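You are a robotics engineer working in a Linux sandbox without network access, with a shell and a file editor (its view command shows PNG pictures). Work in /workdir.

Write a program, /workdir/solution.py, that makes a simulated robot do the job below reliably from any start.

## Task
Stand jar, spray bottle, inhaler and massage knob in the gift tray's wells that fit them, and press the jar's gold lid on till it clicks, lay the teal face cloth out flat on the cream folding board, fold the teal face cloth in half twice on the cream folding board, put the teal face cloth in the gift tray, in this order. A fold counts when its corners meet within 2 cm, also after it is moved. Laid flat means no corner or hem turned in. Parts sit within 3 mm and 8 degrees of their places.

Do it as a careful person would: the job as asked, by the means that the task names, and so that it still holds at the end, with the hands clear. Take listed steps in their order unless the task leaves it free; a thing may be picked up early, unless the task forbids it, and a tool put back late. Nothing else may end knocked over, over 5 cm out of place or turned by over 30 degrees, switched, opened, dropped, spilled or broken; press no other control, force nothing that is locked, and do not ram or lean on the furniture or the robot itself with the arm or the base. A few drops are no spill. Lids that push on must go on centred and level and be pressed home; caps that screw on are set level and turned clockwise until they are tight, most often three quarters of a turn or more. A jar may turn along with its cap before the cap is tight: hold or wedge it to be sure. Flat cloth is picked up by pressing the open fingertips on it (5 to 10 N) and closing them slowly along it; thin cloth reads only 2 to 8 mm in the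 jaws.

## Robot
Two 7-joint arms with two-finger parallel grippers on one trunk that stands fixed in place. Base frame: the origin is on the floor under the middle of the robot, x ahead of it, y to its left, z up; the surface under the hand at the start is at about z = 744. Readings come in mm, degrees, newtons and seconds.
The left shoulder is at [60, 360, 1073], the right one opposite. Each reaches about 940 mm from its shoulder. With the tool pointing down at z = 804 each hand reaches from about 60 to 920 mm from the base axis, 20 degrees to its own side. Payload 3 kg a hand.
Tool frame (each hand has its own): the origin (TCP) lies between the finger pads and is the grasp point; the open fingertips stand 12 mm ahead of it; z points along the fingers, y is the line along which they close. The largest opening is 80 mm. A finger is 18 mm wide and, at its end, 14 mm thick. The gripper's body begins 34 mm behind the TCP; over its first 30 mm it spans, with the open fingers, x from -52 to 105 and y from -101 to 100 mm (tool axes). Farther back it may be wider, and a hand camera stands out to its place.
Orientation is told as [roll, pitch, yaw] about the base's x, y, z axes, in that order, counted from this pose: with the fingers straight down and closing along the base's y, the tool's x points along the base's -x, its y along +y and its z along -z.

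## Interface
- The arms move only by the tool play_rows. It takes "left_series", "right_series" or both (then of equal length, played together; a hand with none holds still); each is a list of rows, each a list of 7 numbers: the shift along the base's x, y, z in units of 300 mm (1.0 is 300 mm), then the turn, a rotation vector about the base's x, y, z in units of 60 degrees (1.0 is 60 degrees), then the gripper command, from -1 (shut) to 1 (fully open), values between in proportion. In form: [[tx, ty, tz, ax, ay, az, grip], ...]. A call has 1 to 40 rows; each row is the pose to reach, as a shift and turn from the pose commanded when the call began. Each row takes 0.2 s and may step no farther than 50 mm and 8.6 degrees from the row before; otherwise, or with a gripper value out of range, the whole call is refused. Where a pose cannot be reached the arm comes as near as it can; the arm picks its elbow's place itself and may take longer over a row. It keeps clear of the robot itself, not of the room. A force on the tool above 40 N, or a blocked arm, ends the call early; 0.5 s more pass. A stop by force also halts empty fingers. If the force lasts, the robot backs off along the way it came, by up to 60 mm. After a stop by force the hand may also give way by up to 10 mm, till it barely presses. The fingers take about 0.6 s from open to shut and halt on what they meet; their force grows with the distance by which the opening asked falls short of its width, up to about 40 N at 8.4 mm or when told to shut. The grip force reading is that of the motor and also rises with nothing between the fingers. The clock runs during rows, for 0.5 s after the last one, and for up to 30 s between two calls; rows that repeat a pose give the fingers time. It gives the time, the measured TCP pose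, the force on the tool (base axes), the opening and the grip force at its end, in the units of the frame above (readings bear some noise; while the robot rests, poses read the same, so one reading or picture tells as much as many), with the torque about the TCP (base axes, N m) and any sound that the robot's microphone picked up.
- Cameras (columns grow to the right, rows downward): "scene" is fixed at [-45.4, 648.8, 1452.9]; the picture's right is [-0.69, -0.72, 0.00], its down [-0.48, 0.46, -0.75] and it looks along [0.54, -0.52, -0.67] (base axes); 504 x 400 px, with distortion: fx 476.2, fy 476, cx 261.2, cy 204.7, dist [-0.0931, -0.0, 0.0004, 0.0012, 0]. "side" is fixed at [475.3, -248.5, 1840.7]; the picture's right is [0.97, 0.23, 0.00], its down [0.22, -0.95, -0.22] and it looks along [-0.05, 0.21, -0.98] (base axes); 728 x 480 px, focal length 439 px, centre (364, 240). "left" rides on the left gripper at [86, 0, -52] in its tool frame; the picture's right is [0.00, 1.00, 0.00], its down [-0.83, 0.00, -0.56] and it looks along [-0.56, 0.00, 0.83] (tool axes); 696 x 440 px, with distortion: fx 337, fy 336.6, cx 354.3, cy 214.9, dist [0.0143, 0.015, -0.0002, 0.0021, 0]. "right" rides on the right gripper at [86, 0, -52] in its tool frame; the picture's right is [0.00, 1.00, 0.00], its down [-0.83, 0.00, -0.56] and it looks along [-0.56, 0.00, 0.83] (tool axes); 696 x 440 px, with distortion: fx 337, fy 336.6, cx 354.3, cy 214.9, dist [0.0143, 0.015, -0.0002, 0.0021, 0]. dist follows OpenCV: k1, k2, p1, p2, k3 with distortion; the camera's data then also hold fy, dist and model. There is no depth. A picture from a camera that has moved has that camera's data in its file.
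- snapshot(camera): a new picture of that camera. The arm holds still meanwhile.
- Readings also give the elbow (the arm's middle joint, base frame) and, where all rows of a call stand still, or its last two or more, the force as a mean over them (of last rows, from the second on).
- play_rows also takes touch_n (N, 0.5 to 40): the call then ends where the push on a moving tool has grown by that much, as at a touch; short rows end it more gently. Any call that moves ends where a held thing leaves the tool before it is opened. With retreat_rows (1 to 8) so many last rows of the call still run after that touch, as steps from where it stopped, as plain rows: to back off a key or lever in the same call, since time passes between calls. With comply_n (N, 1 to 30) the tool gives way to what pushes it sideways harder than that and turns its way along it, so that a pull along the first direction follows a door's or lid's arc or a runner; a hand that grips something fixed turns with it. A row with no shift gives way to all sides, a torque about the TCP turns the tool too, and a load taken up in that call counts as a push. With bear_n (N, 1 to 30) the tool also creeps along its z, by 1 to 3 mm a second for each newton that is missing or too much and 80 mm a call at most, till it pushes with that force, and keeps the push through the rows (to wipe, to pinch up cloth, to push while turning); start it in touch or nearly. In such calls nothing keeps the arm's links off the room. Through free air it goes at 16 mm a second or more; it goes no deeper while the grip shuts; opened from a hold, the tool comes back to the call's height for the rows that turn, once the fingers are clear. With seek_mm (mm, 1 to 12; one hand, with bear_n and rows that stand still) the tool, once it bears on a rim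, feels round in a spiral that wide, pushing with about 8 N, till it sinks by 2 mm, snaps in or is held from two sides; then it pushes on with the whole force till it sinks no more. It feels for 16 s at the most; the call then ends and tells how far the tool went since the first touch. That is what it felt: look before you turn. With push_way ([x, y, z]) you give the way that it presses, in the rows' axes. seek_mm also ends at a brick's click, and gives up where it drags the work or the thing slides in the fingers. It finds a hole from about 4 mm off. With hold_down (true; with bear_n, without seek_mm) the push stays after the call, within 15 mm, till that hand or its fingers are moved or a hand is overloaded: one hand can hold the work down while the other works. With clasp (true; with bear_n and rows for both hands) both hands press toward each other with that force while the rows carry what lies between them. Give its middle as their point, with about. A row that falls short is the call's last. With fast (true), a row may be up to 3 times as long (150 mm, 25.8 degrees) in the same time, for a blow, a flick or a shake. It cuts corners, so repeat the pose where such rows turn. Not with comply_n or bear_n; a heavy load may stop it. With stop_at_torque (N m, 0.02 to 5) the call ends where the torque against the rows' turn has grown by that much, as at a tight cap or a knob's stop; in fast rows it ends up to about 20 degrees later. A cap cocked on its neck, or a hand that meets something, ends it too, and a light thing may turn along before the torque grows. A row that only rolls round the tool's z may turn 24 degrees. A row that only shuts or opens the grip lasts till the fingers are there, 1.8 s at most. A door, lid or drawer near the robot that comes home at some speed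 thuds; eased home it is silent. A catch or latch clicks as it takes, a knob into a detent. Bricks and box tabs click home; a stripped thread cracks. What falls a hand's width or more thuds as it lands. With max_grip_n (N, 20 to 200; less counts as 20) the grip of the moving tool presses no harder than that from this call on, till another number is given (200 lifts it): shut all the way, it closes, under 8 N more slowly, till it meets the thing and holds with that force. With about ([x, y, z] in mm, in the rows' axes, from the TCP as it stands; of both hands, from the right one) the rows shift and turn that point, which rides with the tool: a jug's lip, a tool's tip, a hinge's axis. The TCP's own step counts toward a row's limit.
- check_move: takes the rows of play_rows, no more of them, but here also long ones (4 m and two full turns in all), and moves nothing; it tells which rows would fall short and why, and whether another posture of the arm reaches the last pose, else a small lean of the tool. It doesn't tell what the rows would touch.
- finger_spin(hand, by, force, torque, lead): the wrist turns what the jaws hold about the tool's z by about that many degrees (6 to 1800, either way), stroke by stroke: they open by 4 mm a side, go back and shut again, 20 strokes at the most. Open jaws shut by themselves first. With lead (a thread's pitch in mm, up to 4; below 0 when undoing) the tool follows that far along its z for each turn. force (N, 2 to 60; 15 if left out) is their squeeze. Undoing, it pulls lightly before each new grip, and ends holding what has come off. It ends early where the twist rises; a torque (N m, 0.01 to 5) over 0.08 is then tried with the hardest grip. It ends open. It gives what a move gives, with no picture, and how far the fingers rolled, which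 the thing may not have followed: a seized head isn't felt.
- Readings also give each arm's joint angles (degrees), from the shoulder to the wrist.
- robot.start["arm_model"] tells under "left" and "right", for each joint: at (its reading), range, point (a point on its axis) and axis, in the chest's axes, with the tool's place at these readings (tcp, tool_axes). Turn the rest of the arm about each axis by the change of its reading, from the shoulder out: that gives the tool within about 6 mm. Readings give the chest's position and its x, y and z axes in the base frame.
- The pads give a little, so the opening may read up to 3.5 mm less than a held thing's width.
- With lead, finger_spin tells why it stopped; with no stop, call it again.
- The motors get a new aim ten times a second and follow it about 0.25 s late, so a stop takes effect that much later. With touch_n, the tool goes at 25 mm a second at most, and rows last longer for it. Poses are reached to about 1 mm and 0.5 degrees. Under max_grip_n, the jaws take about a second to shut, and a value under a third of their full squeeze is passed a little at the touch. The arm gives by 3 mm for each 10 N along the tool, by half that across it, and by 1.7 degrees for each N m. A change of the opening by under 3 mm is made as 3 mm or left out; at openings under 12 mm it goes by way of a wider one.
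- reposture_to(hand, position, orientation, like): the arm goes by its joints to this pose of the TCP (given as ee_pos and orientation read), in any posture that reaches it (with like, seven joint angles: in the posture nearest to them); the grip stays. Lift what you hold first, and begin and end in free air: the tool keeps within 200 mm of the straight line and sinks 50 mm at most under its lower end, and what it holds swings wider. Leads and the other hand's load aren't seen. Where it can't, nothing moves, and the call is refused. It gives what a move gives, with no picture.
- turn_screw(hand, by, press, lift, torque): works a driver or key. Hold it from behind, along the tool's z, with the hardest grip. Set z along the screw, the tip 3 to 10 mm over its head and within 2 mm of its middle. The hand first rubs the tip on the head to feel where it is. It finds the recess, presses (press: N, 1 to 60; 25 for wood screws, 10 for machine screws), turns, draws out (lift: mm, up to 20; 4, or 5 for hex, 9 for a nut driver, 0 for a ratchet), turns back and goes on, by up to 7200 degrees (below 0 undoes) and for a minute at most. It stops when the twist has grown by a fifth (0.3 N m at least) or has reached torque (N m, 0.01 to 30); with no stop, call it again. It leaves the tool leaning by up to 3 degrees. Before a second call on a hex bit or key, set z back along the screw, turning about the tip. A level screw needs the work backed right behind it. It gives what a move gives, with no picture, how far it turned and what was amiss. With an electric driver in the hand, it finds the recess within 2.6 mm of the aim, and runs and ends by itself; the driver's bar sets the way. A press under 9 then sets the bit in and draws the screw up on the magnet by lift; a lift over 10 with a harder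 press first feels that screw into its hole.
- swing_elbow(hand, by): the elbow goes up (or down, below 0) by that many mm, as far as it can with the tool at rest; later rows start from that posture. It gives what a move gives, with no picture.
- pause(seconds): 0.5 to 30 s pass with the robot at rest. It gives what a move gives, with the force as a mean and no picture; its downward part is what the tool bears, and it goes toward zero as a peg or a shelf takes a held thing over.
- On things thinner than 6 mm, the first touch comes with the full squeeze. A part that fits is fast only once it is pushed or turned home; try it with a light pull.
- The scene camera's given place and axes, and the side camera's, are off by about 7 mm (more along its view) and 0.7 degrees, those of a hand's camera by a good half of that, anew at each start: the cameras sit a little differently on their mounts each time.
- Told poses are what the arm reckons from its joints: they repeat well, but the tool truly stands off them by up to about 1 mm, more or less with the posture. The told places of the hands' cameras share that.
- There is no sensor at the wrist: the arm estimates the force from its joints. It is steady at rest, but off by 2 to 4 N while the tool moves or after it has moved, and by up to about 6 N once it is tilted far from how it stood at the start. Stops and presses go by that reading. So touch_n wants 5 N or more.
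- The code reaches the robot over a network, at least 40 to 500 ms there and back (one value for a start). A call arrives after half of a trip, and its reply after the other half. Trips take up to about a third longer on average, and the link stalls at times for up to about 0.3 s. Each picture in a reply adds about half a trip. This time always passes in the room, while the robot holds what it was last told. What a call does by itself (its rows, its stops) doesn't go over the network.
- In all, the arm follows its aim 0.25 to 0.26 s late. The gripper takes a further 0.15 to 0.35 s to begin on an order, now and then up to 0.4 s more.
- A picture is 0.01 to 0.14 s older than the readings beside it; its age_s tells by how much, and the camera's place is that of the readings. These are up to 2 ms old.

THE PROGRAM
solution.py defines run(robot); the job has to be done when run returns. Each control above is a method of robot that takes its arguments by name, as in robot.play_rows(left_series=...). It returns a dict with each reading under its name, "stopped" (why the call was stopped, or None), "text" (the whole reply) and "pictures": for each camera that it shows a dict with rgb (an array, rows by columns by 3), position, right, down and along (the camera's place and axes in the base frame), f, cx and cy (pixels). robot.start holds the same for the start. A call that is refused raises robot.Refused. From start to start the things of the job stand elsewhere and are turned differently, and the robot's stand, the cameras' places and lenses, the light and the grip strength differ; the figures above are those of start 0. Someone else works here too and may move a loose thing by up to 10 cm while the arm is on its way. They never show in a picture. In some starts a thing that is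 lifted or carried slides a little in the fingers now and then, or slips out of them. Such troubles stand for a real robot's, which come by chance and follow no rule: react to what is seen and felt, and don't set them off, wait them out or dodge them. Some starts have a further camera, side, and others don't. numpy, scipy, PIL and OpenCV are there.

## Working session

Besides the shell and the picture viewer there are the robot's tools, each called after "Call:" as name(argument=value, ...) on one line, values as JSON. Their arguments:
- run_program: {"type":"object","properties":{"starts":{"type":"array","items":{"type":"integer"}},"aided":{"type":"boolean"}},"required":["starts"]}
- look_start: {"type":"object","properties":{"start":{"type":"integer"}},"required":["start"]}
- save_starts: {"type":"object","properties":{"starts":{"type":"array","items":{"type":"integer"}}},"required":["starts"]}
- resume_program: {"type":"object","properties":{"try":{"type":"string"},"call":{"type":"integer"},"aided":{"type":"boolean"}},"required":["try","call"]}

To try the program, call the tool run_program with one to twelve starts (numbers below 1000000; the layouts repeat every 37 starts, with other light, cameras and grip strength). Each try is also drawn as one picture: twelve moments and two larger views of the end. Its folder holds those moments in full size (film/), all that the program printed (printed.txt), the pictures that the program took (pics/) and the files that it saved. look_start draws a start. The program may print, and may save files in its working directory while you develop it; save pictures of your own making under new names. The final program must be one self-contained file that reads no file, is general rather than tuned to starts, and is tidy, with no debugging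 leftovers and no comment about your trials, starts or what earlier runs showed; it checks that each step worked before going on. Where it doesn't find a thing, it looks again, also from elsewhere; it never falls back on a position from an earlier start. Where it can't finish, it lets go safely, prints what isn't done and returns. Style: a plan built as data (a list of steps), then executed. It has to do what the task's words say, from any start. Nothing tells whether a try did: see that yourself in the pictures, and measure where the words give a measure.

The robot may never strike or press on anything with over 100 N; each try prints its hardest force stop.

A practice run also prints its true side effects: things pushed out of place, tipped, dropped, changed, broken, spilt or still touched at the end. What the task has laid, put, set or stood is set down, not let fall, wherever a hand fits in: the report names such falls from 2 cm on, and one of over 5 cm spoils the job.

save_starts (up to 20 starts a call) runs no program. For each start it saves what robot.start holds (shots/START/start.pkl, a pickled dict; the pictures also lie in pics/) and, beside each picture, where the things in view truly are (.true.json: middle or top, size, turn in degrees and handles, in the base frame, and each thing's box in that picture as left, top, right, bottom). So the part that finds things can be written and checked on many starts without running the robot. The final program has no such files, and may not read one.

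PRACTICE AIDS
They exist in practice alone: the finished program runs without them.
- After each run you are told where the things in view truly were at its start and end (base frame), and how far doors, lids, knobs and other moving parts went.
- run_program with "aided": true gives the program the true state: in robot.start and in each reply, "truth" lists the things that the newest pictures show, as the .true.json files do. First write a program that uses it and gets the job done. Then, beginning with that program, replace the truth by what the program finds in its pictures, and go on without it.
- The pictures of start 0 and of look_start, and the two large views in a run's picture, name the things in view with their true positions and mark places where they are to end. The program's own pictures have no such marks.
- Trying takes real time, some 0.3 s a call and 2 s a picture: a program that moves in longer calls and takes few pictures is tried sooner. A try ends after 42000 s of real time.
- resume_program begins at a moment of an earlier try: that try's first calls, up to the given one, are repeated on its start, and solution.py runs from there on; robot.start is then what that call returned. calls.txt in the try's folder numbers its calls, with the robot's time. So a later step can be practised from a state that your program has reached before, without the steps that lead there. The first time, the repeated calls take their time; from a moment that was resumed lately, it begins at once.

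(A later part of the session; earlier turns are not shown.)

```bash
cd /workdir; cat src/35_cloth.py src/40_arms.py
```

```text
# ---------------------------------------------------------------- the cloth

CLOTH_SIDE = 296.0
CLOTH_Z = 748.0
STRIPE = (18.0, 30.0)       # from the striped hem
TEAL = (-0.96, 0.08), (0.36, 0.22)
CORNER_INSET = 14.0         # a pinch lies this far along the hem from its corner

Pinch = namedtuple("Pinch", "edge inward")      # a point of the outline, and the direction into the cloth


class Corner(namedtuple("Corner", "tip hems")):
    """A free corner, with the directions of its striped hem and of its plain one."""

    def pinch(self, hem):
        return Pinch(self.tip + CORNER_INSET * self.hems[hem], self.hems[1 - hem])


def corner_parts(hems, step):
    """The patches round a corner with these hems, as weights: two of teal, one of the stripe, two beside the cloth."""
    half = round(48 / step)
    offsets = np.stack(np.meshgrid(*[np.arange(-half, half + 1) * step] * 2, indexing="ij"), -1)
    along, inward = np.moveaxis(offsets @ hems.T, -1, 0)
    near = (along > 3) & (along < 24)
    parts = (near & (inward > 3) & (inward < STRIPE[0] - 3), near & (inward > STRIPE[1] + 3) & (inward < STRIPE[1] + 9),
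             near & (inward > STRIPE[0] + 3) & (inward < STRIPE[1] - 3),
             (along > -8) & (along < -2.5) & (inward > -6) & (inward < 32),
             (inward > -8) & (inward < -2.5) & (along > -6) & (along < 24))
    return [np.float32(part / part.sum()) for part in parts]


class Cloth:
    """The cloth as a picture shows it from above."""

    def __init__(self, plan, teal, shape):
        self.plan, self.teal, self.shape = plan, teal, shape
        contour = max(cv2.findContours(shape.astype(np.uint8), cv2.RETR_EXTERNAL, cv2.CHAIN_APPROX_NONE)[0], key=len)
        self.outline = ndimage.gaussian_filter1d(plan.place(contour[:, 0, ::-1]), 1.5, axis=0, mode="wrap")
        self.area = shape.sum() * plan.step ** 2
        self.middle = plan.grid[shape].mean(0)
        self.whole = not (ndimage.binary_dilation(shape, iterations=4) & ~plan.seen).any()

    def corners(self):
        """The corners that lie free, known by their right angle and the end of a stripe."""
        rows, columns = (slice(max(c.min() - 35, 0), c.max() + 35) for c in np.nonzero(self.shape))
        shapes = [np.array([direction(a), side * across(direction(a))]) for a in range(0, 360, 6) for side in (-1, 1)]
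        beside = self.plan.seen & ~self.shape
        maps = [np.float32(m[rows, columns]) for m in (self.teal, self.teal, self.shape & ~self.teal, beside, beside)]
        scores = np.array([np.prod([cv2.filter2D(m, -1, part, borderType=cv2.BORDER_CONSTANT)
                                    for m, part in zip(maps, corner_parts(hems, self.plan.step))], 0) for hems in shapes])
        found = []
        for _ in range(6):
            best, row, column = np.unravel_index(scores.argmax(), scores.shape)
            if scores[best, row, column] < 0.85:
                break
            top, left = max(row - 12, 0), max(column - 12, 0)
            window = scores[:, top:row + 13, left:column + 13]
            alike, down, right = np.nonzero(window > scores[best, row, column] - 0.04)
            tip = self.plan.place([rows.start + top + down.mean(), columns.start + left + right.mean()])
            found.append(Corner(tip, np.array([unit(hem) for hem in np.mean([shapes[k] for k in alike], 0)])))
            window[:] = 0
        return found

    def covers(self, points):
        return self.plan.read(self.shape.astype(np.float32), points) > 0.5

    def pinch_near(self, xy):
        """The pinch at the point of the outline that is nearest to xy."""
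        edge = self.outline[np.linalg.norm(self.outline - xy, axis=1).argmin()]
        around = edge + 25 * ring(36)
        return Pinch(edge, unit((around[self.covers(around)] - edge).sum(0)))

    def bulges(self):
        """Pinches where the outline juts out, the sharpest first."""
        filled = self.covers(self.outline[:, None] + 30 * ring(36)).mean(1) - np.linalg.norm(self.outline - self.middle, axis=1) / 1500
        peaks = np.nonzero(filled == ndimage.minimum_filter1d(filled, 45, mode="wrap"))[0]
        return [self.pinch_near(self.outline[k]) for k in sorted(peaks, key=lambda k: filled[k])]

    def ends(self):
        """Pinches at the two points of the outline that lie farthest apart."""
        points = self.outline[::3]
        lengths = np.linalg.norm(points[:, None] - points, axis=-1)
        return [self.pinch_near(points[k]) for k in np.unravel_index(lengths.argmax(), lengths.shape)]

    def hem_run(self, corner, hem):
        """How far one of a corner's hems runs on in the open, about straight."""
        for length in range(30, 140, 5):
            point = corner.tip + length * corner.hems[hem]
            pinch = self.pinch_near(point)
            if dist(pinch.edge, point) > 3 + 0.1 * length or pinch.inward @ corner.hems[1 - hem] < 0.85:
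                break
        return length

    def box(self, ahead):
        """The corners of the smallest rectangle round the cloth: near right, far right, far left, near left."""
        points = cv2.boxPoints(cv2.minAreaRect(self.outline.astype(np.float32))).astype(float)
        along = max((unit(b - a) for a, b in zip(points, np.roll(points, 1, 0))), key=lambda side: side @ ahead)
        return np.array([max(points, key=lambda p: p @ (x * along + y * across(along))) for x, y in ((-1, -1), (1, -1), (1, 1), (-1, 1))])

    def square(self):
        """The tips of the four corners, ordered as those of the box, if the cloth lies flat; else None."""
        if len(self.corners) != 4:
            return None
        tips = np.array([min((corner.tip for corner in self.corners), key=lambda tip: dist(tip, p)) for p in self.box((1, 0))])
        sides = np.linalg.norm(tips - np.roll(tips, 1, 0), axis=1)
        diagonals = np.linalg.norm(tips[:2] - tips[2:], axis=1) / math.sqrt(2)
        inside = tips + 12 * np.array([unit(tips.mean(0) - tip) for tip in tips])
        filled = self.covers(np.linspace(inside, np.roll(inside, 1, 0), 40)).all()
        return tips if filled and min(*sides, *diagonals) > CLOTH_SIDE - 16 else None

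    def blocks(self):
        """Columns as high as the cloth may be heaped."""
        depth = ndimage.distance_transform_edt(self.shape)[::20, ::20] * self.plan.step
        highest = 80 if self.area < 0.4 * CLOTH_SIDE ** 2 else 40
        return [Block(*xy, 0, 0, 0, 20, TABLE_Z + min(25 + 1.3 * d, highest), True)
                for xy, d in zip(self.plan.grid[::20, ::20][depth > 6], depth[depth > 6])]


def sight_cloth(view, low, high, z=CLOTH_Z):
    """The largest patch of the cloth that the view shows between these bounds, or None."""
    plan = Plan(view, low, high, z, 1.5)
    teal = ndimage.binary_opening((likeness(plan.colour, *TEAL) > 0.3) & plan.seen, iterations=1)
    labels, count = ndimage.label(ndimage.binary_fill_holes(cv2.morphologyEx(teal.astype(np.uint8), cv2.MORPH_CLOSE, disc(8))))
    areas = np.bincount(labels.ravel(), minlength=2)[1:] * plan.step ** 2
    return Cloth(plan, teal, labels == areas.argmax() + 1) if areas.max() > 2500 else None


# ---------------------------------------------------------------- the arms

FELL_SHORT = "the arm fell short"


def box_points(x, y, z, step=12.0):
    """Points on the surface of a box."""
    grid = np.stack(np.meshgrid(*[np.linspace(a, b, math.ceil((b - a) / step) + 1) for a, b in (x, y, z)], indexing="ij"), -1)
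    inner = np.zeros(grid.shape[:3], bool)
    inner[1:-1, 1:-1, 1:-1] = True
    return grid[~inner]


HAND_BODY = np.vstack([box_points((-20, 20), (-101, 101), (-74, -34), 14), box_points((-52, -28), (-16, 16), (-90, -43)),
                       box_points((68, 108), (-16, 16), (-76, -36), 14), box_points((20, 68), (-6, 6), (-80, -62)),
                       box_points((-22, 22), (-101, 101), (-100, -99), 25),
                       *(at_height(52 * ring(12), z) for z in (-110, -150, -200))])


@functools.lru_cache(maxsize=32)
def hand_points(opening):
    """Points on the hand, in its tool frame."""
    finger = np.array([[x, opening / 2 + share * thickness, z] for x in (-9.5, 0, 9.5) for share in (0, 0.5, 1)
                       for z, thickness in ((FINGERTIP, 14), (4, 14), (-6, 16), (-16, 20), (-26, 25))])
    return np.vstack([finger, finger * (1, -1, 1), HAND_BODY])


def bearing(hand, xy):
    return heading(np.asarray(xy)[:2] - SHOULDER[hand][:2])


def stretch(hand, pose):
    """How far the wrist lies from the shoulder."""
    arm = pose.p - WRIST_BACK * pose.R[:, 2] - SHOULDER[hand]
    along = arm @ pose.R[:, 2]
    return math.hypot(along, np.linalg.norm(arm - along * pose.R[:, 2]) - WRIST_OFFSET)


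def wrist_bend(hand, pose):
    """How far the tool points below the line of the forearm, with the elbow up, and how far aside."""
    ahead = direction(bearing(hand, pose.p))
    lean = math.atan2(pose.R[:2, 2] @ ahead, -pose.R[2, 2])
    out = dist(pose.p[:2], SHOULDER[hand][:2]) - WRIST_BACK * math.sin(lean) - WRIST_OFFSET * math.cos(lean)
    up = pose.p[2] - SHOULDER[hand][2] - WRIST_BACK * pose.R[2, 2] - WRIST_OFFSET * math.sin(lean)
    length = math.hypot(out, up)
    corner = math.acos(np.clip((FOREARM ** 2 + length ** 2 - UPPER_ARM ** 2) / (2 * FOREARM * length), -1, 1))
    return math.degrees(math.atan2(up, out) - corner - lean) + 78, math.degrees(math.asin(pose.R[:2, 2] @ across(ahead)))


def reach_left(hand, pose):
    """How well the arm reaches this pose: above 0 it does."""
    length, (bend, aside) = stretch(hand, pose), wrist_bend(hand, pose)
    twist = (angles_of(pose.R)[0] - bearing(hand, pose.p)) * SIDE[hand]
    return min(710 - length, length - 200, 115 - twist, twist + 190, 2 * (bend + max(28, abs(aside) - 12)), 2 * (170 - bend))


def hands_apart(poses, opening):
    """The gap between the two hands at these poses."""
    left, right = (poses[hand].p + hand_points(opening) @ poses[hand].R.T for hand in HANDS)
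    return cKDTree(left).query(right)[0].min()


class Arms:
    """Moves and pictures of the robot, in absolute poses. Openings are in mm."""

    def __init__(self, robot):
        self.robot, self.reading = robot, robot.start
        self.opening = {hand: 80.0 for hand in HANDS}
        self.cameras = {}
        self.sounds = []

    def pose(self, hand):
        roll, pitch, yaw = self.reading[hand + "_orientation"]
        return Pose(np.array(self.reading[hand + "_ee_pos"], float), tool(yaw, pitch, roll))

    def width(self, hand):
        return self.reading[hand + "_width"]

    def dropped(self, hand):
        return self.width(hand) < 2 or "left the tool" in (self.reading.get("stopped") or "")

    def look(self, hand):
        view = View(self.robot.snapshot(camera=hand)["pictures"][hand], self.pose(hand), self.width(hand))
        return self.cameras[hand].adopt(view) if hand in self.cameras else view

    def rows(self, hand, track):
        start = self.pose(hand)
        return [[*((pose.p - start.p) / 300).tolist(),
                 *(Rotation.from_matrix(pose.R @ start.R.T).as_rotvec(degrees=True) / 60).tolist(),
                 float(np.clip(opening / 40 - 1, -1, 1))] for pose, opening in track]

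    def play(self, tracks, **options):
        """Play, for each hand, a list of (pose, opening). Returns why it was stopped, or None."""
        count = max(map(len, tracks.values()))
        tracks = {hand: track + track[-1:] * (count - len(track)) for hand, track in tracks.items()}
        done = 0
        while done < count:
            end = min(done + 40, count)
            for hand, track in tracks.items():
                end = next((i for i in range(done + 1, end) if turn_between(self.pose(hand), track[i][0]) > 160), end)
            self.reading = self.robot.play_rows(
                **{hand + "_series": self.rows(hand, track[done:end]) for hand, track in tracks.items()}, **options)
            self.opening.update({hand: track[end - 1][1] for hand, track in tracks.items()})
            self.sounds.append(self.reading.get("heard"))
            if self.reading["stopped"]:
                return self.reading["stopped"]
            for hand, track in tracks.items():
                here, aim, ahead = self.pose(hand), track[end - 1][0], track[min(end, count - 1)][0]
                short = any(key.startswith(hand + " hand out of reach") for key in self.reading)
                if short and (dist(here.p, aim.p) > 3 or turn_between(here, aim) > 2):
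                    return FELL_SHORT
                if end < count and (dist(here.p, ahead.p) > 49 or turn_between(here, ahead) > 8.5):
                    return FELL_SHORT
            done = end
        return None

    def move(self, paths, opening=None, step=42.0, ease=True, **options):
        """Move each hand through its list of poses, all hands in step. Returns why it was stopped, or None."""
        paths = {hand: [self.pose(hand), *path] for hand, path in paths.items()}
        count = max(map(len, paths.values()))
        paths = {hand: path + path[-1:] * (count - len(path)) for hand, path in paths.items()}
        lengths = np.max([[max(dist(a.p, b.p) / step, turn_between(a, b) / 7.0, 1e-4) for a, b in zip(path, path[1:])]
                          for path in paths.values()], 0)
        marks = np.concatenate([[0], lengths.cumsum()])
        halts = [0] + [i for i in range(1, count - 1) if ease and any(
            unit(path[i].p - path[i - 1].p) @ unit(path[i + 1].p - path[i].p) < 0.5 for path in paths.values())] + [count - 1]
        times = []
        for a, b in zip(marks[halts], marks[halts[1:]]):
            paces = np.array([0.5, *[1.0] * max(math.ceil(b - a - 0.9), 0), 0.4]) if ease and b - a > 0.5 \
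                else np.ones(math.ceil(b - a))
            times += list(a + (b - a) * paces.cumsum() / paces.sum())
        places = np.interp(times, marks, np.arange(count))
        legs = np.minimum(places.astype(int), count - 2)
        return self.play({hand: [(between(path[i], path[i + 1], place - i), self.opening[hand] if opening is None else opening)
                                 for i, place in zip(legs, places)] for hand, path in paths.items()}, **options)

    def go(self, hand, *path, **options):
        return self.move({hand: path}, **options)

    def grip(self, hand, opening):
        self.play({hand: [(self.pose(hand), opening)]})

    def press(self, hand, force, rows, **options):
        """Bear straight down with this force."""
        return self.play({hand: [(self.pose(hand), self.opening[hand])] * rows}, bear_n=force, push_way=[0, 0, -1], **options)
```

```bash
cd /workdir; cat src/50_room.py src/60_job.py src/90_run.py dev/debug.py dev/resume.py tools/build.sh
```

```text
# ---------------------------------------------------------------- what is where, and how to keep clear of it

Block = namedtuple("Block", "x y half_x half_y yaw rounding top soft", defaults=(False,))
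Grasp = namedtuple("Grasp", "cost hand lean yaw")

LEANS = (0, 10, 18, 25, 32, 40)
RIGHTING_LEANS = (-58, -50, 22)
YAWS = range(-170, 171, 10)
GRIP_SLACK = 16.0       # the jaws open this much wider than what they are to take
CLOTH_BITE = 40.0       # their opening for a pinch of cloth
BITE_BEYOND = 4.0       # there the outer finger stands this far beyond the edge
BITE_ROLL = 4.0         # and lower than the inner one by this angle


def gaps(points, blocks):
    """For each point and block: the distance beside it, and the height above it."""
    x, y, half_x, half_y, yaw, rounding, top, _ = np.array(blocks, np.float32).T
    points = points.astype(np.float32)
    dx, dy = points[:, :1] - x, points[:, 1:2] - y
    c, s = np.cos(np.radians(yaw)), np.sin(np.radians(yaw))
    u, v = np.abs(dx * c + dy * s) - half_x, np.abs(dy * c - dx * s) - half_y
    return np.hypot(np.maximum(u, 0), np.maximum(v, 0)) + np.minimum(np.maximum(u, v), 0) - rounding, points[:, 2:] - top


def tip_depth(lean):
    """How far the fingertips of a leaning hand reach below its TCP."""
    return FINGERTIP * math.cos(math.radians(lean)) + 9 * abs(math.sin(math.radians(lean)))


def grasp_pose(thing, stance, lean, yaw):
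    """The hand around a thing; if that lies, `yaw` only tells which way round."""
    if stands(stance):
        return Pose(stance.p + (thing.grip_height - FINGERTIP + tip_depth(lean)) * UP, tool(yaw, -lean))
    middle = stance.p + min(thing.grip_height, thing.height - 6) * stance.R[:, 2]
    lowest = stance.p[2] - thing.profile[1, 0] + 3 + tip_depth(lean)
    return Pose(at_height(middle, max(middle[2], lowest)), tool(yaw + wrap(heading(stance.R[:, 2]) - yaw, 180), -lean))


def lean_for(held):
    """The lean of the hand at which a held thing is upright."""
    return math.degrees(math.atan2(-held.R[0, 2], -held.R[2, 2]))


def holding_pose(held, yaw, base):
    """The hand that holds a thing upright with its foot at `base`."""
    R = tool(yaw, -lean_for(held))
    return Pose(base - R @ held.p, R)


class Room:
    """The places of the board, the tray, the things and the cloth, as last seen."""

    def __init__(self, board):
        self.board = board
        self.low, self.high = board + TABLE_LOW, board + TABLE_HIGH
        self.wall = board[0] + WALL_X
        self.tray = None
        self.stances = {}
        self.cloth = []
        self.failures = []

    def floor_at(self, xy):
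        """The height of the surface there, or None off the table."""
        xy = np.asarray(xy)[:2]
        if (xy < self.low - 12).any() or (xy > self.high + 12).any():
            return None
        if self.tray and (np.abs(self.tray.local(xy)) < TRAY_HALF).all():
            return INSERT_Z if self.tray.local(xy)[1] > INSERT_FROM else TRAY_FLOOR_Z
        return BOARD_Z if (np.abs(xy - self.board) < BOARD_HALF).all() else TABLE_Z

    def stands_level(self, thing, stance):
        return stands(stance) and len({self.floor_at(stance.p[:2] + offset) for offset in thing.profile[1, 0] * ring(8)}) == 1

    def blocks(self, without=()):
        found = [Block(*(self.low + self.high) / 2, *(self.high - self.low) / 2, 0, 0, TABLE_Z),
                 Block(*self.board, BOARD_HALF, BOARD_HALF, 0, 0, BOARD_Z)]
        for low, high, top in KEEP_OUT:
            found.append(Block(*(self.board + np.add(low, high) / 2), *np.subtract(high, low) / 2, 0, 0, top))
        if self.tray:
            (x, y), wall = TRAY_HALF, TRAY_WALL / 2
            parts = [((0, 0), (x, y), TRAY_FLOOR_Z), ((0, (y + INSERT_FROM) / 2), (x, (y - INSERT_FROM) / 2), INSERT_Z)]
            for side in (-1, 1):
                parts += [((side * (x - wall), 0), (wall, y), RIM_Z), ((0, side * (y - wall)), (x, wall), RIM_Z)]
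            found += [Block(*self.tray.point(middle), *half, self.tray.yaw, 0, top) for middle, half, top in parts]
        for thing, stance in self.stances.items():
            if thing not in without:
                found += thing.blocks(stance)
        return found + self.cloth

    def crowding(self, hand, pose, opening, blocks):
        """What speaks against this pose of the hand; infinite where it is out of reach or touches something."""
        reach = reach_left(hand, pose)
        if reach < 0:
            return math.inf
        points = pose.p + hand_points(opening) @ pose.R.T
        wall = self.wall - points[:, 0].max()
        beside, above = gaps(points[points[:, 2] < pose.p[2] + 130], blocks)
        clear = np.maximum(beside, above).min(0)
        soft = np.array([block.soft for block in blocks])
        if wall < 5 or (clear[~soft] < 2.5).any():
            return math.inf
        return float((np.maximum(12 - clear[~soft], 0) ** 2).sum() + 4 * max(5 - clear[soft].min(initial=5), 0)
                     + max(15 - wall, 0) ** 2 + 0.2 * max(20 - reach, 0) ** 2)

    def near(self, point, without=()):
        return [block for block in self.blocks(without) if gaps(point[None], [block])[0] < 220]

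    def grasps(self, hand, thing, stance, without=()):
        """For each lean that works, the best way to hold the thing."""
        blocks, best = self.near(stance.p, (thing, *without)), {}
        ways = itertools.product(LEANS, YAWS) if stands(stance) else \
            [(lean, wrap(heading(stance.R[:, 2]) + 180 * (lean > 0))) for lean in RIGHTING_LEANS]
        for lean, yaw in ways:
            cost = self.crowding(hand, grasp_pose(thing, stance, lean, yaw), thing.grip_width + GRIP_SLACK, blocks)
            cost += 0.5 * abs(lean) + 0.05 * abs(yaw - bearing(hand, stance.p))
            cost += sum(80 for place, other in self.failures if other.hand == hand and dist(place, stance.p) < 10
                        and abs(other.lean - lean) < 5 and abs(other.yaw - yaw) < 25)
            if cost < (best[lean].cost if lean in best else math.inf):
                best[lean] = Grasp(cost, hand, lean, yaw)
        return best

    def putting(self, hand, thing, held, base, without=()):
        """The best way to stand a held thing at `base`; its cost is infinite if there is none."""
        blocks = self.near(base, without)
        return min(Grasp(self.crowding(hand, holding_pose(held, yaw, base), thing.grip_width + GRIP_SLACK, blocks)
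                         + 0.05 * abs(yaw - bearing(hand, base)), hand, lean_for(held), yaw) for yaw in YAWS)

    def transfers(self, thing, stance, goal, without=()):
        """The ways for one hand to stand the thing at `goal`: (cost, taking, putting), the best first."""
        found = []
        for hand in HANDS:
            for take in self.grasps(hand, thing, stance).values():
                held = relative(grasp_pose(thing, stance, take.lean, take.yaw), stance)
                put = self.putting(hand, thing, held, goal, (thing, *without))
                if put.cost < math.inf:
                    found.append((take.cost + put.cost + 0.5 * abs(put.lean), take, put))
        return sorted(found)

    def reaching(self, hand, point, yaw):
        """The hand at this point, leaning, swung round and raised no more than it has to be: (cost, pose)."""
        axis = at_height(across(direction(bearing(hand, point))), 0)
        blocks = [block for block in self.blocks() if not block.soft]
        for rise, swing in itertools.product((0, 14), (0, 20, -20)):
            poses = [(lean, Pose(point + rise * UP, turn(axis, -lean) @ tool(yaw + swing))) for lean in (0, 8, 16, 22, 27, 35, -12, -25)]
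            cost, pose = min(((self.crowding(hand, pose, CLOTH_BITE, blocks) + abs(lean), pose) for lean, pose in poses), key=first)
            if cost < math.inf:
                break
        return cost + abs(swing) + 2 * rise, pose

    def pinching(self, hand, pinch, bite):
        """The ways to set the open fingertips on the cloth, one on each side of its edge: (cost, yaw, pose)."""
        middle = pinch.edge + (bite / 2 - BITE_BEYOND) * pinch.inward
        floor = self.floor_at(middle) or TABLE_Z
        blocks, found = self.near(at_height(middle, floor)), []
        for yaw, lean in itertools.product((wrap(heading(pinch.inward) + 90), wrap(heading(pinch.inward) - 90)), (0, 12, -12, 22, -22)):
            R = turn(at_height(across(pinch.inward), 0), -BITE_ROLL) @ tool(yaw, -lean)
            pose = Pose(at_height(middle, floor + tip_depth(lean) + 4), R)
            found.append((self.crowding(hand, shifted(pose, 10 * UP), bite, blocks) + 2 * abs(lean), yaw, pose))
        return sorted((option for option in found if option[0] < math.inf), key=first)

    def free_spots(self, thing):
        """Places on the board with room for a hand, those that both hands reach best first."""
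        spots = [at_height(self.board + offset, BOARD_Z) for offset in itertools.product((-130, -40, 50), (-120, 0, 120))]
        spots = [s for s in spots if all(dist(s[:2], stance.p[:2]) > 80 for t, stance in self.stances.items() if t is not thing)]
        return sorted(spots, key=lambda s: max(dist(s, SHOULDER[hand]) for hand in HANDS))

    def path(self, hand, start, goal, opening, load=None, without=(), margin=14.0):
        """Poses from `start` to `goal`: up, across as low as things allow, and down. `load` is points in the tool frame."""
        count = max(math.ceil(dist(start.p[:2], goal.p[:2]) / 15), math.ceil(turn_between(start, goal) / 5), 1)
        shape = hand_points(opening) if load is None else np.vstack([hand_points(opening), load])
        blocks, poses = self.blocks(without), []
        for k in range(count + 1):
            pose = between(start, goal, k / count)
            if 0 < k < count:
                pose = shifted(pose, -max(stretch(hand, pose) - 703, 0) * at_height(direction(bearing(hand, pose.p)), 0))
                pose = shifted(pose, (-max((pose.p + shape @ pose.R.T)[:, 0].max() - self.wall + 10, 0), 0, 0))
            beside, above = gaps(pose.p + shape @ pose.R.T, blocks)
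            poses.append(shifted(pose, max(margin - above[beside < margin + 4].min(initial=margin), 0) * UP))
        heights = ndimage.maximum_filter1d([pose.p[2] for pose in poses], 5)
        steps = np.arange(count + 1)
        heights = (heights - 12.0 * np.abs(steps[:, None] - steps)).max(1)
        poses = [Pose(at_height(pose.p, z), pose.R) for pose, z in zip(poses, heights)]
        path = [start]
        for pose in poses + [goal]:
            if dist(pose.p, path[-1].p) > 0.5 or turn_between(pose, path[-1]) > 0.2:
                path.append(pose)
        return path[1:] or [goal]

    def viewpoint(self, hand, target, height, yaw=0.0):
        """A pose from which the hand's camera, that high above it, sees the target well."""
        options = []
        for pitch, aside, swing in itertools.product((22, 12, 2, -8, -18), (0, 8, 16), (0, 0.5, 1)):
            toward, slant = yaw + swing * (bearing(hand, target) - yaw), CAMERA_TILT - pitch - 7 + aside
            R = tool(toward, pitch)
            camera = at_height(target[:2] - height * math.tan(math.radians(slant)) * direction(toward), target[2] + height)
            pose = Pose(camera - R @ CAMERA_SPOT, R)
            if reach_left(hand, pose) > 5 and (pose.p + hand_points(80) @ R.T)[:, 0].max() < self.wall - 20:
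                options.append((slant + 2 * aside + 0.2 * abs(toward - yaw), pose))
        return min(options, key=first, default=(0, None))[1]


# ---------------------------------------------------------------- looking round and getting about

PARK = {"left": Pose(np.array([330.0, 560.0, 1100.0]), tool()), "right": Pose(np.array([330.0, -480.0, 1100.0]), tool())}
SURVEYS = (((480, 400), (480, -100)), ((420, 250), (420, -200)), ((560, 520), (560, 60)))
SURVEY_Z = 1130.0


class Worker:
    """The robot at its workplace."""

    def __init__(self, robot):
        self.arms = Arms(robot)
        self.room = None
        self.placed = set()
        self.load = None

    def park(self, hand):
        if dist(self.arms.pose(hand).p, PARK[hand].p) > 30:
            self.follow(hand, PARK[hand], 80.0)

    def follow(self, hand, goal, opening, load=None, without=(), step=42.0):
        """Go to the goal by a free path. Returns why the move was stopped, or None."""
        arms = self.arms
        for _ in range(2):
            start = arms.pose(hand)
            path = self.room.path(hand, start, goal, max(opening, arms.width(hand)), load, without)
            if opening > arms.opening[hand] and path[0].p[2] > start.p[2] + 5:      # the jaws open once they are clear
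                arms.go(hand, path.pop(0), step=step)
            stop = arms.go(hand, *path or [goal], opening=opening, step=step)
            if stop != FELL_SHORT:
                break
        return stop

    def travel(self, hand, goal, opening=80.0, **options):
        self.park(OTHER[hand])
        return self.follow(hand, goal, opening, **options)

    def view_of(self, target, height, hands=HANDS, yaw=0.0):
        """A picture of the target by the first of these hands that gets there."""
        for hand in hands:
            pose = self.room.viewpoint(hand, target, height, yaw)
            if pose is not None:
                self.travel(hand, pose)
                return self.arms.look(hand)
        raise Trouble("no hand gets a view of the place")

    def nearest_hands(self, xy):
        return sorted(HANDS, key=lambda hand: dist(xy[:2], SHOULDER[hand][:2]))

    def survey(self):
        """Find the board, calibrate the hands' cameras on it, and find the tray and the things."""
        arms, views, middle = self.arms, {hand: [] for hand in HANDS}, None
        for places in SURVEYS:
            arms.move({hand: [Pose(at_height(xy, SURVEY_Z), tool(0, 12))] for hand, xy in zip(HANDS, places)}, opening=80.0)
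            for hand in HANDS:
                views[hand].append(arms.look(hand))
            middle = find_board(views["left"] + views["right"])
            if middle is not None:
                break
        else:
            raise Trouble("the folding board was not found")
        self.room = Room(middle)
        for hand, side in (("right", 1), ("left", -1)):
            for count, (height, yaw) in enumerate(((330, 0), (270, 55), (300, 25), (250, -30), (360, 10))):
                views[hand].append(self.view_of(at_height(middle, BOARD_Z), height, [hand], side * yaw))
                if count and (camera := Camera(views[hand], middle)).fits:
                    break
            else:
                raise Trouble(f"the {hand} hand's camera could not be calibrated")
            arms.cameras[hand] = camera
        self.room = Room(np.mean([camera.board for camera in arms.cameras.values()], 0))
        for hand in ("right", "left"):
            for view in views[hand]:
                arms.cameras[hand].adopt(view)
                if self.room.tray is None:
                    self.note_tray(view)
                self.note_things(view)
        if self.room.tray is None:
            self.search(self.note_tray, (0, -330), "gift tray")
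        view = self.view_of(at_height(self.room.board + (-70, 340), TABLE_Z), 400)
        self.note_things(view)
        self.note_cloth(view)
        for thing in THINGS:
            if thing not in self.room.stances:
                self.search_thing(thing)
        return True

    def search(self, note, near, name):
        """Look over the table, beginning at that place, till `note` reports success with a picture."""
        spots = sorted(itertools.product((-90, 90), (-330, -110, 110, 350)), key=lambda spot: dist(spot, near))
        for yaw, spot in itertools.product((0, 40), [near, *spots]):
            target = at_height(self.room.board + spot, TABLE_Z)
            found = note(self.view_of(target, 300, self.nearest_hands(target), yaw))
            if found:
                return found
        raise Trouble(f"the {name} was not found")

    def search_thing(self, thing):
        last = self.room.stances.pop(thing, None)
        near = (0, 330) if last is None else np.clip(last.p[:2] - self.room.board, (-140, -400), (140, 430))
        self.search(lambda view: self.note_thing(view, thing, lying=True), near, thing.name)

    def note_things(self, view):
        for thing in THINGS:
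            if thing not in self.placed and not (self.load and self.load.thing is thing):
                self.note_thing(view, thing)

    def note_thing(self, view, thing, lying=False):
        """Update a loose thing's place from a picture. Returns whether that shows it."""
        room, fingers = self.room, view.hidden.copy()
        last = room.stances.get(thing)
        stance = find_standing(view, thing, room.floor_at) if last is None or stands(last) else None
        if stance is None and last is not None:
            for other, place in room.stances.items():
                if other is not thing:
                    other.shadow(view, place, view.hidden)
            stance = (confirm(view, thing, last, SLIDING if stands(last) else SWIVELLING) or (0, None))[1]
            view.hidden = fingers
        if stance is None and lying:
            stance = find_lying(view, thing, room.floor_at)
        if stance is not None:
            room.stances[thing] = stance
        return stance is not None

    def note_cloth(self, view):
        """The cloth in a picture, or None; the hands will keep clear of it."""
        cloth = sight_cloth(view, self.room.low - 90, self.room.high + 30)
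        if cloth:
            self.room.cloth = cloth.blocks()
        return cloth

    def note_tray(self, view, well=None):
        """Update the tray's place from a picture, exactly at the given empty well. Returns whether that worked."""
        room, fingers = self.room, view.hidden.copy()
        taken = [thing for thing in self.placed if thing.name in WELLS]
        empty = sorted(set(WELLS) - {thing.name for thing in taken}, key=lambda name: (name != well, -WELLS[name][2]))

        def refine(tray):
            view.hidden = fingers.copy()
            for thing in taken:
                thing.shadow(view, upright(tray.well(thing.name)), view.hidden)
            return fit_wells(view, tray, empty) if empty else tray

        tray = refine(room.tray) if room.tray and well else None
        if tray is None:
            view.hidden = fingers.copy()
            rough = sight_tray(view, room.low, room.high)
            tray = rough and refine(rough)
        view.hidden = fingers
        if tray is not None:
            room.tray = tray
            room.stances.update({thing: upright(self.place_of(thing)) for thing in self.placed})
        return tray is not None

    def place_of(self, thing):
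        """Where the thing's foot is to end."""
        return self.room.tray.well(JAR.name) + LID_SEAT * UP if thing is LID else self.room.tray.well(thing.name)


# ---------------------------------------------------------------- the plan

Step = namedtuple("Step", "words action arguments")     # an action returns whether it worked

LAY_FLAT = Step("lay the face cloth out flat on the board", Folder.lay_flat, ())
PLAN = [Step("find the board, the tray and the things", Folder.survey, ()),
        *(Step(f"stand the {thing.name} in its well", Folder.pack, (thing,)) for thing in (JAR, BOTTLE, INHALER, KNOB)),
        Step("press the gold lid onto the jar", Folder.pack, (LID,)),
        LAY_FLAT,
        Step("fold the face cloth in half", Folder.fold_once, ()),
        Step("fold it in half again", Folder.fold_again, ()),
        Step("put it in the gift tray", Folder.stow, ())]
FRESH_STARTS = 0    # so many times a cloth that was folded badly is laid out anew


def run(robot):
    worker, number, fresh_starts = Folder(robot), 0, 0
    try:
        while number < len(PLAN):
            step = PLAN[number]
            if step.action(worker, *step.arguments):
                number += 1
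            elif fresh_starts < FRESH_STARTS:
                number, fresh_starts = PLAN.index(LAY_FLAT), fresh_starts + 1
            else:
                raise Trouble("the face cloth did not come out as it should")
    except (Trouble, robot.Refused) as trouble:
        print(f"Stopped: {trouble}. Not done:", "; ".join(step.words for step in PLAN[number:]))
    for hand in HANDS:
        worker.park(hand)


# ================= development only
import time as _time, pickle as _pickle, traceback as _tb
np.set_printoptions(precision=1, suppress=True, linewidth=200)
def log(*a):
    with open('log.txt', 'a') as f: print(*a, file=f)
_calls = [0]
class _Robot:
    def __init__(s, r): s.r = r; s.start = r.start; s.Refused = r.Refused
    def __getattr__(s, name):
        def call(**kw):
            t0 = _time.time(); _calls[0] += 1
            try: r = getattr(s.r, name)(**kw)
            except s.Refused as e: log('REFUSED', name, e); _calls[0] -= 1; raise
            if r.get('clock', 0) > _last.get('limit', 800): raise RuntimeError('time limit')
            if name == 'snapshot':
                tr = r.get('truth') or []
                c = [t for t in tr if t['name'] == 'teal face cloth']
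                _last['truth'] = tr
                log(f'#{_calls[0]} look', kw['camera'], *[(t['own_corners'], t['lies_open'], t['top_z']) for t in c if _last.get('cloth')])
            elif 'clock' in r and 'left_ee_pos' in r:
                hs = [h for h in HANDS if h + '_series' in kw] or HANDS
                o = {k: v for k, v in kw.items() if not k.endswith('series')}
                log(f"#{_calls[0]} [{r['clock']:.1f} +{_time.time()-t0:.0f}s]", len(kw.get(hs[0] + '_series', [])), o or '', *[f"{h[0].upper()} {r[h+'_ee_pos']} {r[h+'_orientation']} w{r[h+'_width']} g{r[h+'_gripper_force']} F{r[h+'_ft_force']}" for h in hs], r['stopped'] or '', *[(k, v) for k, v in r.items() if 'sound' in k or 'heard' in k])
            else: log(f'#{_calls[0]}', name, r['text'][:300])
            return r
        return call
_last = {'cloth': True}
def _wrap(cls, name):
    f = getattr(cls, name)
    def show(a):
        if isinstance(a, Thing): return a.name
        if isinstance(a, Pose): return f'P{a.p}'
        if isinstance(a, Grasp): return f'G({a.cost:.0f},{a.hand},{a.lean},{a.yaw})'
        if isinstance(a, Handling): return f'H({a.cost:.0f},' + ' '.join(f'{h[0]}{p.edge}{heading(p.inward):.0f}' for h, p in a.pinches.items()) + f' n{len(next(iter(a.paths.values()))) if a.paths else 0})'
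        if isinstance(a, Cloth): return f'Cloth(area {a.area/CLOTH_SIDE**2:.2f} whole {a.whole} ' + ' '.join(f'{c.tip}{heading(c.hems[0]):.0f}/{heading(c.hems[1]):.0f}' for c in a.corners) + ')'
        if isinstance(a, (tuple, list)) and not hasattr(a, '_fields'): return '(' + ', '.join(show(x) for x in a) + ')'
        if isinstance(a, dict): return str(list(a))
        if isinstance(a, (View, Plan)) or callable(a): return type(a).__name__
        if isinstance(a, float): return f'{a:.2f}'
        return str(a)[:160]
    def g(self, *a, **k):
        log('>', name, *map(show, a)); r = f(self, *a, **k); log('<', name, show(r)); return r
    setattr(cls, name, g)
_look = Arms.look
def _look2(self, hand):
    v = _look(self, hand); w = _last.get('worker')
    _pickle.dump(dict(clock=self.reading['clock'], extra={k: getattr(w, k) for k in ('free_side',) if hasattr(w, k)}, hand=hand, pose=tuple(v.hand), opening=v.opening, cams={h: c.__dict__ for h, c in self.cameras.items()}, truth=_last.get('truth'),
                      board=w and w.room and w.room.board, tray=w and w.room and w.room.tray and tuple(w.room.tray)), open(f'v{_calls[0]:03d}.pkl', 'wb'))
    v.number = _calls[0]
    return v
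Arms.look = _look2
_init = Worker.__init__
def _init2(self, robot): _init(self, robot); _last['worker'] = self
Worker.__init__ = _init2
for _c in [c for c in list(globals().values()) if isinstance(c, type) and issubclass(c, Worker)]:
    for _n in list(_c.__dict__):
        if callable(_c.__dict__[_n]) and _n not in ('__init__', 'park', 'follow', 'travel', 'nearest_hands', 'place_of', 'holding_pose', 'still_holds', 'view_of', 'note_things', 'note_thing', 'note_cloth', 'let_go', 'load_stance', 'handling', 'drape', 'flat_middle', 'turn_over', 'stowing', 'sheet_plans', 'triangle_plans', 'trail_plans', 'second_folds', 'first_fold', 'look_at_load', 'sits_home', 'lower', 'over_place') and not _n.startswith('_'): _wrap(_c, _n)
_release = Folder.release
def _release2(self, hands, opening):
    if _last.get('shots', True):
        for h in hands: self.arms.look(h)
    _release(self, hands, opening)
Folder.release = _release2
_pack = Folder.pack
def _pack2(self, thing):
    try: return _pack(self, thing)
    except Trouble as t: log('TROUBLE', t); print('TROUBLE', t); self.load = None; return True
PLAN = [s._replace(action=_pack2 if s.action.__name__ == 'pack' else getattr(Folder, s.action.__name__)) for s in PLAN]
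LAY_FLAT = [s for s in PLAN if s.words == LAY_FLAT.words][0]
_run = run
def run(robot):
    try: _run(_Robot(robot))
    except Exception: log(_tb.format_exc()); print(_tb.format_exc()[-300:])

# resume: the state comes from the earlier try whose log shows this clock and pose
import glob as _glob, os as _os, re as _re
_run_all = run
def run(robot):
    if robot.start['clock'] < 1: return _run_all(robot)
    s = robot.start; found = None
    for d in sorted(_glob.glob('/workdir/runs/*'), reverse=True):
        for f in _glob.glob(d + '/v*.pkl'):
            if _os.path.realpath(d) == _os.getcwd(): continue
            r = _pickle.load(open(f, 'rb'))
            if r['tray'] and dist(r['pose'][0], s[r['hand'] + '_ee_pos']) < 0.25 and abs(r['opening'] - s[r['hand'] + '_width']) < 0.15 and abs(r.get('clock', s['clock']) - s['clock']) < 1 \
                    and ('clock' in r or any(abs(float(c) - s['clock']) < 1 for c in _re.findall(r'\[([\d.]+) \+', open(d + '/log.txt').read()))):
                found = r; break
        if found: break
    log('resumed from', f)
    global PLAN, LAY_FLAT
    def restore(self):
        for h, c in found['cams'].items():
            self.arms.cameras[h] = Camera.__new__(Camera); self.arms.cameras[h].__dict__.update(c)
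        self.room = Room(found['board']); self.room.tray = Tray(*found['tray'])
        self.placed = set(THINGS); self.room.stances = {t: upright(self.place_of(t)) for t in THINGS}
        self.arms.opening = {h: s[h + '_width'] for h in HANDS}
        self.__dict__.update(found.get('extra', {}))
        cloth = self.note_cloth(self.arms.look(found['hand']))
        self.cloth = cloth
        return True
    ratio = None
    steps = PLAN
    def choose(self):
        ratio = self.cloth.area / CLOTH_SIDE ** 2; b = self.cloth.box((1, 0)); fill = self.cloth.area / dist(b[0], b[1]) / dist(b[1], b[2])
        skip = 0 if fill < 0.85 or ratio > 0.7 else 2 if ratio > 0.4 else 3
        PLAN[2:] = steps[steps.index(LAY_FLAT) + skip:]
        return True
    PLAN = [Step('restore', restore, ()), Step('choose', choose, ()), LAY_FLAT]
    _last['limit'] = s['clock'] + _last.get('more', 400)
    _run_all(robot)
#!/bin/bash
# build.sh final | build.sh [extra files]
cd /workdir
if [ "$1" = final ]; then cat src/*.py > solution.py; else cat src/*.py dev/debug.py "$@" > solution.py; fi
python3 -c "import ast;ast.parse(open('/workdir/solution.py').read())" && python3 -c "
import sys;sys.path.insert(0,'/workdir');import solution" && wc -l solution.py
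```

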